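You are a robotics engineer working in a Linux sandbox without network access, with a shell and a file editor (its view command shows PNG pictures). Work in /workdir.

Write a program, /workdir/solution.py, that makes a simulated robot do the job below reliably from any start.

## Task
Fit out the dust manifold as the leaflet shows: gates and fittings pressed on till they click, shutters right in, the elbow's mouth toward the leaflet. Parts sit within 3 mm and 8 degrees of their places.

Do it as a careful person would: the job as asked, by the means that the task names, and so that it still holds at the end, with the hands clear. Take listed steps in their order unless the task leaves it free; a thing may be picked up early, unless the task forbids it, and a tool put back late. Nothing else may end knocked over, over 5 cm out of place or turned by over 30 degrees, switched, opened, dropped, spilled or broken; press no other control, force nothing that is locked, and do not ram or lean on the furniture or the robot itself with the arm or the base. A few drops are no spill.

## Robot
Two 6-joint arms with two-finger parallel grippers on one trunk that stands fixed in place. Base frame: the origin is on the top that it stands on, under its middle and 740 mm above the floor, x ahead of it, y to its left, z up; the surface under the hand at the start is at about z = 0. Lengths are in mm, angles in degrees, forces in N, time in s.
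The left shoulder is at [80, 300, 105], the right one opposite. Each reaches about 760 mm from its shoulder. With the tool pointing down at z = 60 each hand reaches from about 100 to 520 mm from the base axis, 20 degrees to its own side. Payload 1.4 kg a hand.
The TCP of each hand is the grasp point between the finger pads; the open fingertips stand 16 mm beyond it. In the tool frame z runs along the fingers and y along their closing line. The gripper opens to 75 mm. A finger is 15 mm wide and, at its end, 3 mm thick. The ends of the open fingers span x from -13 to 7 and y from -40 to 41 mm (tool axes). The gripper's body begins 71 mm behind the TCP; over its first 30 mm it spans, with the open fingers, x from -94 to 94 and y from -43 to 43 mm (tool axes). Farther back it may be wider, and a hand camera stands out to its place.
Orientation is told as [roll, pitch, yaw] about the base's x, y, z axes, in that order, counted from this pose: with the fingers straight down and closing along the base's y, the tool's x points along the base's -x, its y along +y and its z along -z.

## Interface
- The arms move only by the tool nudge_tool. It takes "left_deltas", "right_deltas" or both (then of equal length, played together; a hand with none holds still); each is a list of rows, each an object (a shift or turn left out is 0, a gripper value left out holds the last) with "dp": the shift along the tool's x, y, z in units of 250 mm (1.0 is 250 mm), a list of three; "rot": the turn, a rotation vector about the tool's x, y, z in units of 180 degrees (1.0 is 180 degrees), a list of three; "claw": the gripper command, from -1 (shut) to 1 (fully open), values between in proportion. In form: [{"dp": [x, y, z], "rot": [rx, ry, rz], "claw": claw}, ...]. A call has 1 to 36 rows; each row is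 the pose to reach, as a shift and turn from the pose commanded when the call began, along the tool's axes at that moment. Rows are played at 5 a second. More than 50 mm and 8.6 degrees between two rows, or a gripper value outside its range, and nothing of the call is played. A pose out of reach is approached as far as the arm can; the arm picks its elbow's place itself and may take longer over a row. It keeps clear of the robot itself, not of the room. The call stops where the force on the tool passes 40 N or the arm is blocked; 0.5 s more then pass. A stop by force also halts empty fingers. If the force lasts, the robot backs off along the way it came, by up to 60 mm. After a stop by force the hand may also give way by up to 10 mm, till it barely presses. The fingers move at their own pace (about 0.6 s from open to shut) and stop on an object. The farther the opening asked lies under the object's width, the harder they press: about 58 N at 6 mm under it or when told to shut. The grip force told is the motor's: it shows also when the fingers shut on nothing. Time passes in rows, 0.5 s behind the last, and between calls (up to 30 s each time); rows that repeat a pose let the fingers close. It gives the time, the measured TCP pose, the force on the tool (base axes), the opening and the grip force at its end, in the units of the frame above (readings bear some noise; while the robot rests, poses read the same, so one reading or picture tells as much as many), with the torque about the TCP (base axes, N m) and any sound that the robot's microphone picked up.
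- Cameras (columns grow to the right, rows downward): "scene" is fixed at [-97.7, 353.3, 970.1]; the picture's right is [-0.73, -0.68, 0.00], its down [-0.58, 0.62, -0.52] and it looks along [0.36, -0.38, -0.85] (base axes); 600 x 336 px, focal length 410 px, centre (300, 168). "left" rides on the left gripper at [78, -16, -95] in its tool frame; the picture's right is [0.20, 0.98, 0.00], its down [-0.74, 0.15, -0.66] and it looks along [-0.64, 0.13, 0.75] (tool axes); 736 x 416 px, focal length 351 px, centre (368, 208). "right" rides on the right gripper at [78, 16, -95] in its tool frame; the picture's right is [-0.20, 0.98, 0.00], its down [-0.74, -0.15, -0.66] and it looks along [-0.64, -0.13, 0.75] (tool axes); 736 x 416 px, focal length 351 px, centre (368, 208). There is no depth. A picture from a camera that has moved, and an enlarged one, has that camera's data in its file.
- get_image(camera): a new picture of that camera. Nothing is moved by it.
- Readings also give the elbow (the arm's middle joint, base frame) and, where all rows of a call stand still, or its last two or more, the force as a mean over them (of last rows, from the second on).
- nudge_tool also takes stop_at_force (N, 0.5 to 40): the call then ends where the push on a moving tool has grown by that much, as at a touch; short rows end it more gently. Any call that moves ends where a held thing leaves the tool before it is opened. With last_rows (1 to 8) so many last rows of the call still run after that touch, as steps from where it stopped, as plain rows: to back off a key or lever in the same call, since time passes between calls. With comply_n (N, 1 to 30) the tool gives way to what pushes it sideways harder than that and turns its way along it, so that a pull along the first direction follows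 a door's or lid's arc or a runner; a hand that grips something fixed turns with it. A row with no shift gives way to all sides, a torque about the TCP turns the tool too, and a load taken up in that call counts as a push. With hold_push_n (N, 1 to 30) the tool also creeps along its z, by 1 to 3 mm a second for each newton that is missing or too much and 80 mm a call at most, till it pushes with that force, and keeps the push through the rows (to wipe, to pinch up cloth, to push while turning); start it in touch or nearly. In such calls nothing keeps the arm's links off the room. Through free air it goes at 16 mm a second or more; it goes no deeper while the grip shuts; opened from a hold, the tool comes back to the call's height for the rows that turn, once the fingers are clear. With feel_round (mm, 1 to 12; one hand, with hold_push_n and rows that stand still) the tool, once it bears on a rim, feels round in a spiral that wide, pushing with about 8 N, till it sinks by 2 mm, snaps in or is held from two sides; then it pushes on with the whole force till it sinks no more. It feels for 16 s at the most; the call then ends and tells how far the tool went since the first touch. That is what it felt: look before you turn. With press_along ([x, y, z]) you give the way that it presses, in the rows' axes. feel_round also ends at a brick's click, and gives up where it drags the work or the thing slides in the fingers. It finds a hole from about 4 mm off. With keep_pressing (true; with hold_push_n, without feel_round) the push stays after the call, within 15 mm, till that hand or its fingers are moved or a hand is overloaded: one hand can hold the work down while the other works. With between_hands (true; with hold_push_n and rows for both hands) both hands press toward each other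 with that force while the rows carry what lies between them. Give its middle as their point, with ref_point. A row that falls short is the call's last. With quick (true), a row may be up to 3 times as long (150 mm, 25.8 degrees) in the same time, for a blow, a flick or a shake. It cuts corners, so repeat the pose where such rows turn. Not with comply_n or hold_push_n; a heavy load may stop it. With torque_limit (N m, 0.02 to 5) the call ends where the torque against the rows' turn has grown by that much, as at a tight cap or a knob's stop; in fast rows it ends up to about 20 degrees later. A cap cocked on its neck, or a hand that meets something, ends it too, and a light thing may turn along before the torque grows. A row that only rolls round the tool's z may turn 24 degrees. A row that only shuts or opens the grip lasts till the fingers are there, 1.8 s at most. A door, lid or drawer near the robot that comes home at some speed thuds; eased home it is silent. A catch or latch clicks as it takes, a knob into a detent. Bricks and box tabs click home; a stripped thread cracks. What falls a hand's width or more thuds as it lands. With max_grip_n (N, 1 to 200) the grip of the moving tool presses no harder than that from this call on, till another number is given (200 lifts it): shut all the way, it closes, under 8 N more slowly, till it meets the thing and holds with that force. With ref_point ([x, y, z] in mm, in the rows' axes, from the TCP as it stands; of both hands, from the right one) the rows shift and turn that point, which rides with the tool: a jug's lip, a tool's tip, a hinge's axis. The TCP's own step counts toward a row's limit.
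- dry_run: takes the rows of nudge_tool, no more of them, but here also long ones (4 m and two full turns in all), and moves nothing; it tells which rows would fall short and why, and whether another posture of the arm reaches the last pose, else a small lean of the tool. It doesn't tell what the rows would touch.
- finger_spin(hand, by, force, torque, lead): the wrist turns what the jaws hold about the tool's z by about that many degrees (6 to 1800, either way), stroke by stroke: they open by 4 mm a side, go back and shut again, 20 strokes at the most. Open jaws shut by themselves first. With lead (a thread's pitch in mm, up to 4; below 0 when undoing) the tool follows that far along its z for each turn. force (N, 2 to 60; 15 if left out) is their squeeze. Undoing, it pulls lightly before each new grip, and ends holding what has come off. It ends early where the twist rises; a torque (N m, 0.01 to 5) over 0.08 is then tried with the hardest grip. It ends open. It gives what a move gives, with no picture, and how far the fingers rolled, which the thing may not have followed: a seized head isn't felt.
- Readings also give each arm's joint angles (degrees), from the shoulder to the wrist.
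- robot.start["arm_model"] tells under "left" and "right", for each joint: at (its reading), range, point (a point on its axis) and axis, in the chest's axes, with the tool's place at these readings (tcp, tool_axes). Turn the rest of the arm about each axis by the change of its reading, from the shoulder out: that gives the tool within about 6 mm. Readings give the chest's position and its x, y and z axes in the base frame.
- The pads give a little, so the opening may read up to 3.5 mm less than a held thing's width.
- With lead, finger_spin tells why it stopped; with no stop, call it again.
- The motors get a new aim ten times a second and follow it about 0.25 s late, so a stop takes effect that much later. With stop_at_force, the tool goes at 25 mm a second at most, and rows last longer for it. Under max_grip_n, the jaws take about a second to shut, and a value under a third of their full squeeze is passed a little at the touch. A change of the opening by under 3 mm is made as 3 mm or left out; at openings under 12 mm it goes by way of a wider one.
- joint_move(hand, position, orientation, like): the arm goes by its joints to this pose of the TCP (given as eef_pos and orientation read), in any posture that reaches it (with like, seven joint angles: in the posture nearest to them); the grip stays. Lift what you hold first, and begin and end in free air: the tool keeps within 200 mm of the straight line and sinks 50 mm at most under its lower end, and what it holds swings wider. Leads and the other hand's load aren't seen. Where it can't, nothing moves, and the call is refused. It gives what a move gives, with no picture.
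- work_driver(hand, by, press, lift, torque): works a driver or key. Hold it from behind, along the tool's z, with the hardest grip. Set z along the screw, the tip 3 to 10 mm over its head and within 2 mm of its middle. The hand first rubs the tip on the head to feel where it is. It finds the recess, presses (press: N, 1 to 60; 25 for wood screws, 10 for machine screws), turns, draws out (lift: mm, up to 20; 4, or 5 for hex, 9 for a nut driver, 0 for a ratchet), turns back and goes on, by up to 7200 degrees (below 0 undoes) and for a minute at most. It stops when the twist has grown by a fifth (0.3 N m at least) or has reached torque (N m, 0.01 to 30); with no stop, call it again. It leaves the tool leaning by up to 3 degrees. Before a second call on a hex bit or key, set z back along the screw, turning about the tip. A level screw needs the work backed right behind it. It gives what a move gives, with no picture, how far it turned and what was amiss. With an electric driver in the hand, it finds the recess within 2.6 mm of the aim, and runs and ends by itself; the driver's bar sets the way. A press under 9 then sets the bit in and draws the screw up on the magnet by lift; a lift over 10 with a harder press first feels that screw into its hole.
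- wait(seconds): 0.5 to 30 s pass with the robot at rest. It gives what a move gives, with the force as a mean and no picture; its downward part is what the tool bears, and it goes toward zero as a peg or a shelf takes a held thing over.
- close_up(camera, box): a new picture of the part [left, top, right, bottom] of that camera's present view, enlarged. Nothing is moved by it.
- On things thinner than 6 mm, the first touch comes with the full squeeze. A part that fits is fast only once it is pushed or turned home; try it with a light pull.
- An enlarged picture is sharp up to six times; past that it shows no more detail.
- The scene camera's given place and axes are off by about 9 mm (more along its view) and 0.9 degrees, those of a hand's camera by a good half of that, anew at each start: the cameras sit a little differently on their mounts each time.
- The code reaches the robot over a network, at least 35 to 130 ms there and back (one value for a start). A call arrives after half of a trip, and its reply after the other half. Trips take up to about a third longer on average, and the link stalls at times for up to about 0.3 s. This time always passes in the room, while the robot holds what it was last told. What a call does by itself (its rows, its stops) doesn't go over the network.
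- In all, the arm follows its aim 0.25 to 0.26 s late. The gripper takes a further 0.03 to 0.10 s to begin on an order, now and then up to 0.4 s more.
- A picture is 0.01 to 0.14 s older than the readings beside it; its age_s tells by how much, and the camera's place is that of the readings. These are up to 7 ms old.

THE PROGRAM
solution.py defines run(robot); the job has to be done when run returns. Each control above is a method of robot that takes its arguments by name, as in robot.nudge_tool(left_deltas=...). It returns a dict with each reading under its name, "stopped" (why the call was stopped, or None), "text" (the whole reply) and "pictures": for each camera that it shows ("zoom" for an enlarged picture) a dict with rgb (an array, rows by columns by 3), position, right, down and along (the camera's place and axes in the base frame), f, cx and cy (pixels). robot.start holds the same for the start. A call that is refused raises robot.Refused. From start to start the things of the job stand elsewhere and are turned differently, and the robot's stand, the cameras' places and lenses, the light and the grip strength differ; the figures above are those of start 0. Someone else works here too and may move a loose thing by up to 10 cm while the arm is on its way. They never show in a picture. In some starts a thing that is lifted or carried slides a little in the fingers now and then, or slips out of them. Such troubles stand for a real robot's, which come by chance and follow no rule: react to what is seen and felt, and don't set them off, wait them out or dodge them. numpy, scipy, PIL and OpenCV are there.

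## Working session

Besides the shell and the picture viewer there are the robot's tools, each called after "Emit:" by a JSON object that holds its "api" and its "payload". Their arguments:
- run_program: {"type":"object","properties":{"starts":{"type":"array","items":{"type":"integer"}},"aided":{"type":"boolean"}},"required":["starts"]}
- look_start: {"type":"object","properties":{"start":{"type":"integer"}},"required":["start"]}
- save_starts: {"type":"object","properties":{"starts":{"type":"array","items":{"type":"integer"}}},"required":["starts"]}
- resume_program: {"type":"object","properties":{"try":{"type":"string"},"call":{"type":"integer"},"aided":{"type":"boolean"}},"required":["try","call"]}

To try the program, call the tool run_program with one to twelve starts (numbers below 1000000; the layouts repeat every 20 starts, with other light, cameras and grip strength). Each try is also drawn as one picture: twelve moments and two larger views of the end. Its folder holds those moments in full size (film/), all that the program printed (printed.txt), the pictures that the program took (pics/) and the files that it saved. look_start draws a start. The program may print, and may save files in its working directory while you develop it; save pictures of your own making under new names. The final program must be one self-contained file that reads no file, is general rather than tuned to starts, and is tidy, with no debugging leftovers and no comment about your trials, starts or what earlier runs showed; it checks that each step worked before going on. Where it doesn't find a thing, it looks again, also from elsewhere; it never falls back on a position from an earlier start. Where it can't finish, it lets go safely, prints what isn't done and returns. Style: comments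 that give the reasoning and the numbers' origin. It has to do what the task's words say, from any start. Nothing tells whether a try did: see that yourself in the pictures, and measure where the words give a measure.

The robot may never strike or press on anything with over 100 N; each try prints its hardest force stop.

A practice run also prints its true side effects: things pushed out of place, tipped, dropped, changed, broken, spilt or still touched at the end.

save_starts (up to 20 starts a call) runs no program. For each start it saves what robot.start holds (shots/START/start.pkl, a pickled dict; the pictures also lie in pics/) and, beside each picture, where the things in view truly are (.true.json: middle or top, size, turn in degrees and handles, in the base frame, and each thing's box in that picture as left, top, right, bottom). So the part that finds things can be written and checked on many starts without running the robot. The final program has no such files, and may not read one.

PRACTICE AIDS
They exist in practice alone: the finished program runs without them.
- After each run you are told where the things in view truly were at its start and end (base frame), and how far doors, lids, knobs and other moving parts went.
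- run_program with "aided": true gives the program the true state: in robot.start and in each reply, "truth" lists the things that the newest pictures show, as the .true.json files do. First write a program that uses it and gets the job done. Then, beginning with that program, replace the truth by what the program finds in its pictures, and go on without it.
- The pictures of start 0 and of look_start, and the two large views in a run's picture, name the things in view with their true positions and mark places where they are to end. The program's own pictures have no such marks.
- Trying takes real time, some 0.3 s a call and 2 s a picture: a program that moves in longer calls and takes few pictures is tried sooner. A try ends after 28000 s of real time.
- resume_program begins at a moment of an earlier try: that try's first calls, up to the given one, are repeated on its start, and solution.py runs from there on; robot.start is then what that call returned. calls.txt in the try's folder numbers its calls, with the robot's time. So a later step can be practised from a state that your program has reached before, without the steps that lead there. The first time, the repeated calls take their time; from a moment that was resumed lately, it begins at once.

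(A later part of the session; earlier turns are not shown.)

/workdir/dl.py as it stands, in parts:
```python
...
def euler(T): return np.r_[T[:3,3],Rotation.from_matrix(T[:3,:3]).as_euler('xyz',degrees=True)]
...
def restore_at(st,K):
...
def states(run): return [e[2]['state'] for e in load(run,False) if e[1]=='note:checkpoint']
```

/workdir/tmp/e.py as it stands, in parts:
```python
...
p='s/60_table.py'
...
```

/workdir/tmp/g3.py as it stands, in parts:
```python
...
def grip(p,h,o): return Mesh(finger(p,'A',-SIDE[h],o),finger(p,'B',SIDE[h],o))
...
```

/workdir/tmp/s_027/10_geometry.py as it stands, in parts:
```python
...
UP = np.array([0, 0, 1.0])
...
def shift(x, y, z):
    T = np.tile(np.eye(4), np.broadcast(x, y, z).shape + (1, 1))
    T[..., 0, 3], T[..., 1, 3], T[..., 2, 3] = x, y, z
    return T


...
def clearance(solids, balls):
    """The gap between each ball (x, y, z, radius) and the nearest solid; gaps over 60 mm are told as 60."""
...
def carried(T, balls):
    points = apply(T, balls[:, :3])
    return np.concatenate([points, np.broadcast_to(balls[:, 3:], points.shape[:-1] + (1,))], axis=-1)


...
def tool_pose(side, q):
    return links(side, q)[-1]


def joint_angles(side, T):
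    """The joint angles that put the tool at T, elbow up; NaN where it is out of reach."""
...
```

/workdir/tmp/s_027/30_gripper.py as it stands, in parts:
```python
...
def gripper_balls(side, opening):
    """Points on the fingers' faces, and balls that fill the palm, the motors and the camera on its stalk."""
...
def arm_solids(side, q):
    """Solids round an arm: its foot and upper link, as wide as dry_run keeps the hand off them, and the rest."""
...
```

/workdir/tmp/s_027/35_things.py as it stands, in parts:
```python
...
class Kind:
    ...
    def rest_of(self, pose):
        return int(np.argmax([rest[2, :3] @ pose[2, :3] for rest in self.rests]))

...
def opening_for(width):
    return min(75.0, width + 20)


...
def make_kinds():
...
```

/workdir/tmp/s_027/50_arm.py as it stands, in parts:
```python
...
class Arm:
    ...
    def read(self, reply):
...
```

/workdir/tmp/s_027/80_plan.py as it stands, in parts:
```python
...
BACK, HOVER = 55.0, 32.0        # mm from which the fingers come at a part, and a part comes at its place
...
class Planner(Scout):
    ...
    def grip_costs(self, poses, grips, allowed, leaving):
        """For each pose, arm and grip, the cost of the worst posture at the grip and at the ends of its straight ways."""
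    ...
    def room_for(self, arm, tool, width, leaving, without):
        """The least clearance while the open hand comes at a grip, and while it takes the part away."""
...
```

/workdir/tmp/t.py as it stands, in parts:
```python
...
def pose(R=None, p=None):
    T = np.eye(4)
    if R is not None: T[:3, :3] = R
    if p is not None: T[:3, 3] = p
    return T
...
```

```bash
cd /workdir && export OMP_NUM_THREADS=1 OPENBLAS_NUM_THREADS=1; cat > tmp/t82.py <<'E'
exec(open('/workdir/dl.py').read())
K=make_kinds()
for run,n in (('027_start16',540),('027_start56',759),('024_start56',615)):
    st=[s for s in states(run) if s['n']>=n][0];S=restore_at(st,K);p=S.parts[-1];a=S.arms[1];k=p.kind
    print(run,st['n'],euler(p.pose),a.offset)
    c=S.grip_costs(p.pose[None],k.grip,k.can_take[k.rest_of(p.pose)],HOVER*UP)[0,len(k.grip):];R=[]
    for g in np.flatnonzero(np.isfinite(c)):
        tool=p.pose@k.grip[g];tools=np.r_[tool@shift(0,0,-np.array([0,12,30,BACK])),shift(*np.outer(HOVER*UP,(0.5,1)))@tool];qs=joint_angles(-1,tools);H=gripper_balls(-1,opening_for(k.width[g]))
        o=lambda qs:np.min([[clearance([s],carried(tool_pose(-1,q),H)).min() for s in arm_solids(-1,q)[0]] for q in qs],0)
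        R.append((o(qs-a.offset).min(),g,k.lean[g],c[g].round(1),qs[0].round(),o(qs).round(),o(qs-a.offset).round(),round(S.room_for(a,tool,k.width[g],HOVER*UP,[p]),1)))
    for r in sorted(R,key=lambda r:-r[0])[:12]: print(*r[1:])
E
python3 tmp/t82.py
```

```text
027_start16 541 [  93.72 -467.55    2.79   -1.22    0.54    1.21] [ 3.97 -0.   -0.78 -5.77 -1.62  2.71]
66 -22 2.0 [-82.  13. 121.  66.   2.  -6.] [60. 47. 36.] [60. 19. 29.] 35.9
67 -22 2.1 [-76.  14. 121.  66.  -2.   2.] [60. 44. 27.] [59. 23. 18.] 27.4
90 -12 1.3 [-81.   3. 128.  59.   1.  -7.] [47. 48. 28.] [42. 17. 21.] 27.9
68 -22 1.9 [-71.  13. 122.  66.  -5.  11.] [59. 35. 25.] [53. 12. 12.] 25.3
65 -22 1.8 [-88.  12. 123.  65.   5. -15.] [60. 38. 49.] [60. 11. 45.] 37.9
89 -12 1.3 [-86.   2. 129.  59.   3. -18.] [60. 39. 43.] [57.  9. 39.] 38.8
113 0 1.2 [-83. -10. 137.  52.  -1. -21.] [44. 35. 32.] [38.  8. 29.] 31.8
91 -12 1.3 [-77.   4. 128.  59.  -1.   3.] [38. 45. 18.] [31. 22.  7.] 17.9
114 0 1.2 [-80.  -9. 137.  51.  -1.  -9.] [25. 43. 11.] [16. 16.  5.] 11.1
64 -22 1.5 [-93.  10. 125.  64.   9. -24.] [60. 30. 60.] [60.  5. 53.] 29.9
38 -32 1.5 [-108.   12.  130.   63.   20.  -36.] [60. 20. 60.] [60.  3. 47.] 19.6
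88 -12 1.3 [-91.   0. 131.  58.   5. -28.] [60. 31. 60.] [60.  3. 45.] 30.7
027_start56 760 [  92.28 -463.33    3.32   -0.3     0.89   -0.4 ] [ 4.25  0.04 -0.96 -5.73 -1.89  2.48]
90 -12 1.3 [-82.   3. 128.  60.   1.  -9.] [46. 43. 27.] [42. 11. 20.] 27.3
68 -22 2.2 [-71.  13. 122.  66.  -5.  10.] [58. 32. 23.] [52.  9. 10.] 23.1
65 -22 1.9 [-89.  12. 123.  66.   5. -16.] [60. 33. 49.] [60.  6. 45.] 32.9
114 0 1.2 [-80.  -9. 137.  52.  -1. -10.] [24. 44. 11.] [15. 11.  5.] 11.3
91 -12 1.3 [-77.   4. 128.  60.  -1.   1.] [37. 42. 17.] [30. 20.  5.] 16.5
89 -12 1.3 [-87.   2. 130.  60.   3. -19.] [60. 34. 43.] [57.  4. 39.] 33.8
113 0 1.2 [-83. -10. 137.  53.  -1. -22.] [44. 31. 33.] [38.  3. 29.] 30.8
64 -22 1.6 [-94.  10. 126.  64.   9. -25.] [60. 25. 60.] [60. -0. 47.] 25.1
93 -12 1.3 [-68.   2. 130.  59.  -5.  22.] [38. 23. 21.] [26. -1.  4.] 20.6
38 -32 1.5 [-109.   11.  130.   63.   20.  -37.] [60. 15. 58.] [60. -1. 42.] 15.3
92 -12 1.3 [-72.   3. 129.  60.  -3.  11.] [34. 33. 14.] [25.  9. -1.] 14.0
69 -22 1.8 [-65.  12. 124.  65.  -8.  18.] [58. 22. 27.] [50. -2. 12.] 22.4
024_start56 616 [  93.19 -468.77    2.49   -1.25    0.21   -1.95] [ 4.44  0.08 -1.01 -5.71 -1.9   2.51]
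67 -22 2.1 [-78.  14. 121.  66.  -1.   1.] [60. 47. 29.] [60. 25. 19.] 29.2
66 -22 2.0 [-84.  13. 121.  66.   3.  -8.] [60. 46. 39.] [60. 17. 32.] 38.6
90 -12 1.3 [-83.   3. 128.  59.   2.  -9.] [50. 47. 31.] [45. 15. 24.] 31.1
68 -22 1.9 [-72.  13. 121.  66.  -4.   9.] [60. 38. 26.] [54. 14. 13.] 25.9
65 -22 1.7 [-89.  12. 123.  65.   6. -17.] [60. 37. 52.] [60. 10. 48.] 37.3
114 0 1.2 [-81.  -9. 137.  51.  -0. -11.] [29. 44. 15.] [19. 15.  9.] 15.2
91 -12 1.3 [-78.   4. 128.  59.  -1.   1.] [40. 48. 20.] [32. 24.  9.] 20.0
89 -12 1.3 [-87.   2. 129.  59.   4. -19.] [60. 38. 47.] [60.  8. 43.] 38.2
14 -40 2.1 [-112.   19.  127.   66.   25.  -33.] [60. 20. 60.] [60.  8. 49.] 20.2
113 0 1.2 [-84. -10. 137.  51.  -0. -23.] [48. 33. 37.] [42.  6. 33.] 33.4
39 -32 2.1 [-103.   16.  125.   66.   17.  -29.] [60. 24. 60.] [60.  5. 55.] 23.5
64 -22 1.5 [-95.  10. 126.  63.  10. -25.] [60. 30. 60.] [60.  4. 52.] 29.7
```

```bash
cd /workdir && export OMP_NUM_THREADS=1 OPENBLAS_NUM_THREADS=1; python3 tmp/slips3.py '027*' | awk '{print}' | sed -e 's/toolz.*move/move/' | cut -c1-150
```

```text
027 13 415 cap lean 30 w 49 s 2.2 z 67 move [ 2.  0. 40.] throw [5. 9.] 10 34.3 row 5 5
027 13 553 reducer lean 82 w 28 s 9.0 z 134 move [155. 291.   5.] throw [ 155. -131.] 203 4.5 row 14 19
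027 13 632 elbow lean 30 w 49.0 s 4.3 z 130 move [ 2. -2. 72.] throw [ -75. -159.] 176 42.2 row 5 5
027 15 203 gate lean 30 w 40 s 4.0 z 162 move [-4. -3. 76.] throw [208.  10.] 208 29.7 row 5 5
027 16 326 shutter lean 0 w 25.6 s 3.7 z 131 move [ 1. -4. 72.] throw [ 12. -63.] 64 16.0 row 5 5
027 16 444 shutter lean 30 w 25.6 s 4.9 z 97 move [-5.  2.  6.] throw [29. 13.] 32 0.0 row 3 3
027 16 628 cap lean 22 w 49 s 6.5 z 126 move [  80. -127.   10.] throw [ 12. 133.] 133 28.8 row 6 14
027 17 120 gate lean 37 w 40 s 1.7 z 85 move [ 0.  1. 37.] throw [-3. 15.] 16 29.2 row 5 5
027 17 301 shutter lean 22 w 25.6 s 1.6 z 59 move [ 1.  0. 37.] throw [29. 18.] 34 16.7 row 5 5
027 17 358 shutter lean 22 w 25.6 s 2.0 z 58 move [ 1. -1. 35.] throw [ -8. -44.] 45 12.2 row 5 5
027 17 495 shutter lean 22 w 25.6 s 3.4 z 106 move [-0.  4. 42.] throw [-24.  17.] 30 14.1 row 4 4
027 17 627 reducer lean 65 w 49 s 12.8 z 79 move [ -7. 238. -19.] throw [-15. 129.] 130 27.4 row 12 21
027 17 726 reducer lean 22 w 49 s 1.8 z 53 move [ 1.  0. 37.] throw [6. 2.] 7 37.2 row 5 5
027 42 521 cuff lean 30 w 49 s 1.6 z 56 move [ 1. -0. 36.] throw [56. -4.] 56 36.7 row 5 5
027 42 578 reducer lean 66 w 28 s 7.1 z 126 move [-98. -41.  11.] throw [112.  57.] 126 8.9 row 9 12
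027 42 693 elbow lean 64 w 66.2 s 7.1 z 130 move [-48. 118.  -6.] throw [-83. -54.] 99 48.0 row 8 11
027 44 254 gate lean 22 w 56 s 1.8 z 64 move [ 2.  1. 37.] throw [ 0. -3.] 3 47.2 row 5 5
027 46 525 elbow lean -52 w 49.0 s 6.8 z 143 move [-142. -123.    0.] throw [-2. 67.] 67 28.6 row 7 14
027 46 619 elbow lean 133 w 66.2 s 4.9 z 138 move [ 3.  1. 76.] throw [ 82. -78.] 113 54.3 row 5 5
027 56 298 gate lean 30 w 40 s 10.7 z 138 move [-8. 31.  5.] throw [216.  43.] 220 24.5 row 4 4
027 56 522 shutter lean 22 w 25.6 s 1.9 z 54 move [ 2.  2. 35.] throw [ 5. 54.] 55 10.8 row 5 5
027 58 127 gate lean 30 w 56 s 1.9 z 61 move [-0.  0. 34.] throw [-1.  1.] 2 48.2 row 5 5
027 58 243 gate lean 22 w 56 s 5.2 z 102 move [ 2.  3. 38.] throw [45. 27.] 53 44.6 row 4 4
027 58 476 shutter lean 30 w 25.6 s 3.5 z 105 move [ 2.  2. 42.] throw [ 29. -18.] 34 16.9 row 4 4
027 59 441 shutter lean 22 w 25.6 s 5.0 z 152 move [-1. -0. 96.] throw [42. 26.] 50 10.8 row 7 7
027 59 532 shutter lean 134 w 46.0 s 11.5 z 189 move [ -38. -273.   26.] throw [-238.   47.] 242 30.6 row 12 12
```

```bash
cd /workdir && export OMP_NUM_THREADS=1 OPENBLAS_NUM_THREADS=1; for d in runs/02[347]_* runs/019_*; do grep -n -B3 "not where it was" $d/debug.txt | grep -E "==|refind|SETBACK" | sed "s|^|$(basename $d) |" | cut -c1-190; done | head -120
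```

```text
023_start35 381-== black elbow left lean 64 width 66.2 to None [ 312.45  -10.29    0.      0.      0.   -113.85]
023_start35 382-[700] refind black elbow [12.16  2.46 -5.03  0.    1.47  3.45] 0.66 0.60 242 [23, 91, 91]
023_start35 383-[702] refind black elbow [14.49 -9.97 10.06  1.79  0.38  3.71] 0.29 0.22 246 [-13, 20, -13]
023_start35 384:[702] SETBACK the black elbow is not where it was
023_start37 18:[92] SETBACK the blue gate is not where it was
023_start37 20:[94] SETBACK the blue gate is not where it was
023_start37 22:[96] SETBACK the blue gate is not where it was
023_start37 24:[98] SETBACK the blue gate is not where it was
023_start37 26:[100] SETBACK the blue gate is not where it was
023_start37 28:[102] SETBACK the blue gate is not where it was
023_start37 30:[104] SETBACK the blue gate is not where it was
023_start37 32:[106] SETBACK the blue gate is not where it was
023_start37 34:[108] SETBACK the blue gate is not where it was
023_start37 36:[110] SETBACK the blue gate is not where it was
023_start37 38:[112] SETBACK the blue gate is not where it was
023_start37 40:[115] SETBACK the blue gate is not where it was
023_start37 42:[117] SETBACK the blue gate is not where it was
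023_start37 44:[120] SETBACK the blue gate is not where it was
023_start37 46:[122] SETBACK the blue gate is not where it was
023_start37 48:[125] SETBACK the blue gate is not where it was
023_start37 50:[127] SETBACK the blue gate is not where it was
023_start37 52:[129] SETBACK the blue gate is not where it was
023_start37 54:[131] SETBACK the blue gate is not where it was
023_start37 56:[133] SETBACK the blue gate is not where it was
023_start37 58:[135] SETBACK the blue gate is not where it was
023_start37 60:[137] SETBACK the blue gate is not where it was
023_start37 62:[139] SETBACK the blue gate is not where it was
023_start37 64:[142] SETBACK the blue gate is not where it was
023_start37 66:[144] SETBACK the blue gate is not where it was
023_start37 68:[146] SETBACK the blue gate is not where it was
023_start41 233-[460] SETBACK the seat of the blue gate cannot be made out
023_start41 235-[472] refind blue gate [-5.96 -2.44  3.44  0.99 -1.49  2.02] 0.34 0.27 314 [34, 35, 33]
023_start41 236:[472] SETBACK the blue gate is not where it was
023_start41 241-== blue gate right lean 12 width 56 to blue [ 473.62 -185.16   57.2     0.      0.      0.53]
023_start41 242-[489] refind blue gate [-11.12  12.75  -0.13   0.46  -0.16   0.97] 0.35 0.26 339 [-1, 25, 35]
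023_start41 243:[489] SETBACK the blue gate is not where it was
023_start41 245:[492] SETBACK the blue gate is not where it was
023_start41 249-== blue gate right lean 37 width 56 to blue [ 473.62 -185.16   57.2     0.      0.      0.53]
023_start41 250-[503] refind blue gate [  5.69 -17.88   7.33   0.19  -1.33  -1.73] 0.31 0.23 313 [14, 22, 24]
023_start41 251:[503] SETBACK the blue gate is not where it was
023_start41 253:[506] SETBACK the blue gate is not where it was
023_start41 260-== blue gate left lean 37 width 40 to None [318.22  13.32   0.     0.     0.    36.89]
023_start41 261-[528] refind blue gate [  9.   -11.04   7.75  -0.81  -0.43   0.76] 0.27 0.21 291 [-4, 16]
023_start41 262:[528] SETBACK the blue gate is not where it was
023_start41 265-== blue gate left lean 37 width 56 to None [332.87 -87.05   0.     0.     0.   -10.76]
023_start41 266-[598] refind blue gate [-2.16  1.82  2.29 -1.15 -0.68 -0.34] 0.27 0.18 314 [13, 12]
023_start41 267:[598] SETBACK the blue gate is not where it was
023_start41 269:[667] SETBACK the blue gate is not where it was
023_start41 272-== blue gate left lean 37 width 40 to None [325.55  15.25   0.     0.     0.    68.42]
023_start41 273-[676] refind blue gate [  4.64 -14.96   7.92   0.15  -0.6    0.07] 0.22 0.17 310 [-7, 9]
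023_start41 274:[676] SETBACK the blue gate is not where it was
023_start41 276:[686] SETBACK the blue gate is not where it was
023_start41 279-== blue gate left lean 37 width 40 to None [ 337.66 -104.24    0.      0.      0.    -17.64]
023_start41 280-[693] refind blue gate [-16.11  -9.4    6.19  -0.11  -1.58   0.54] 0.23 0.21 303 [-1, 18]
023_start41 281:[693] SETBACK the blue gate is not where it was
023_start41 283:[709] SETBACK the blue gate is not where it was
023_start41 286:[715] SETBACK the blue gate is not where it was
023_start41 288:[718] SETBACK the blue gate is not where it was
023_start41 290:[720] SETBACK the blue gate is not where it was
023_start41 292:[722] SETBACK the blue gate is not where it was
023_start41 294:[724] SETBACK the blue gate is not where it was
023_start41 296:[726] SETBACK the blue gate is not where it was
023_start41 299-== blue gate left lean 37 width 40 to None [325.67  -6.42   0.     0.     0.    47.75]
023_start41 300-[733] refind blue gate [-0.78 -2.87  4.86 -0.04 -2.44 -6.97] 0.28 0.23 317 [24, 15]
023_start41 301:[733] SETBACK the blue gate is not where it was
023_start41 304-== blue gate left lean 37 width 40 to None [328.52 -51.2    0.     0.     0.    89.35]
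023_start41 305-[787] refind blue gate [-1.17 -0.93 11.22  0.71 -0.37  2.47] 0.34 0.25 276 [6, 26]
023_start41 306:[787] SETBACK the blue gate is not where it was
023_start41 308:[797] SETBACK the blue gate is not where it was
023_start41 311:[803] SETBACK the blue gate is not where it was
023_start41 313:[805] SETBACK the blue gate is not where it was
023_start42 220-[1249] SETBACK no way is found to take the yellow gate
023_start42 222:[1313] SETBACK the yellow gate is not where it was
023_start42 224:[1315] SETBACK the yellow gate is not where it was
023_start42 226:[1317] SETBACK the yellow gate is not where it was
023_start42 228:[1319] SETBACK the yellow gate is not where it was
023_start42 230:[1321] SETBACK the yellow gate is not where it was
023_start42 232:[1323] SETBACK the yellow gate is not where it was
023_start42 234:[1325] SETBACK the yellow gate is not where it was
023_start42 236:[1327] SETBACK the yellow gate is not where it was
023_start42 238:[1330] SETBACK the yellow gate is not where it was
023_start42 240:[1332] SETBACK the yellow gate is not where it was
023_start42 242:[1335] SETBACK the yellow gate is not where it was
023_start43 669-== steel shutter left lean 22 width 12.0 to None [222.67 -76.17   0.     0.     0.   -19.26]
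023_start43 670-[1274] refind steel shutter [ 3.35  0.78 -4.48  0.53  0.4  10.53] 0.15 0.24 141 [8, 8]
023_start43 671:[1274] SETBACK the steel shutter is not where it was
023_start43 747-== steel shutter left lean 37 width 12.0 to None [298.64 -43.99   0.     0.     0.   -91.37]
023_start43 748-[1445] refind steel shutter [13.84 -6.02 14.73 -0.68  0.32  1.03] 0.24 0.20 126 [-4, 7]
023_start43 749:[1445] SETBACK the steel shutter is not where it was
023_start44 75-[172] SETBACK the red gate cannot be made out in the hand
023_start44 77-[181] refind red gate [ 3.6  -8.11 -2.24  0.65 -0.39  6.89] 0.22 0.23 223 [13, 10]
023_start44 78:[181] SETBACK the red gate is not where it was
023_start44 80:[190] SETBACK the red gate is not where it was
023_start44 82:[192] SETBACK the red gate is not where it was
023_start44 84:[195] SETBACK the red gate is not where it was
023_start44 86:[197] SETBACK the red gate is not where it was
023_start44 88:[201] SETBACK the red gate is not where it was
023_start44 90:[204] SETBACK the red gate is not where it was
023_start44 92:[206] SETBACK the red gate is not where it was
023_start44 94:[209] SETBACK the red gate is not where it was
023_start44 96:[213] SETBACK the red gate is not where it was
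023_start44 98:[215] SETBACK the red gate is not where it was
023_start44 100:[218] SETBACK the red gate is not where it was
023_start44 102:[221] SETBACK the red gate is not where it was
023_start44 104:[223] SETBACK the red gate is not where it was
023_start44 106:[227] SETBACK the red gate is not where it was
023_start44 108:[229] SETBACK the red gate is not where it was
023_start44 110:[232] SETBACK the red gate is not where it was
023_start44 112:[234] SETBACK the red gate is not where it was
023_start44 114:[236] SETBACK the red gate is not where it was
023_start44 116:[239] SETBACK the red gate is not where it was
023_start44 118:[242] SETBACK the red gate is not where it was
023_start44 120:[244] SETBACK the red gate is not where it was
023_start44 122:[248] SETBACK the red gate is not where it was
023_start44 124:[252] SETBACK the red gate is not where it was
023_start45 13:[89] SETBACK the red gate is not where it was
023_start46 15:[70] SETBACK the green gate is not where it was
023_start46 17:[72] SETBACK the green gate is not where it was
023_start46 19:[74] SETBACK the green gate is not where it was
023_start46 21:[76] SETBACK the green gate is not where it was
```

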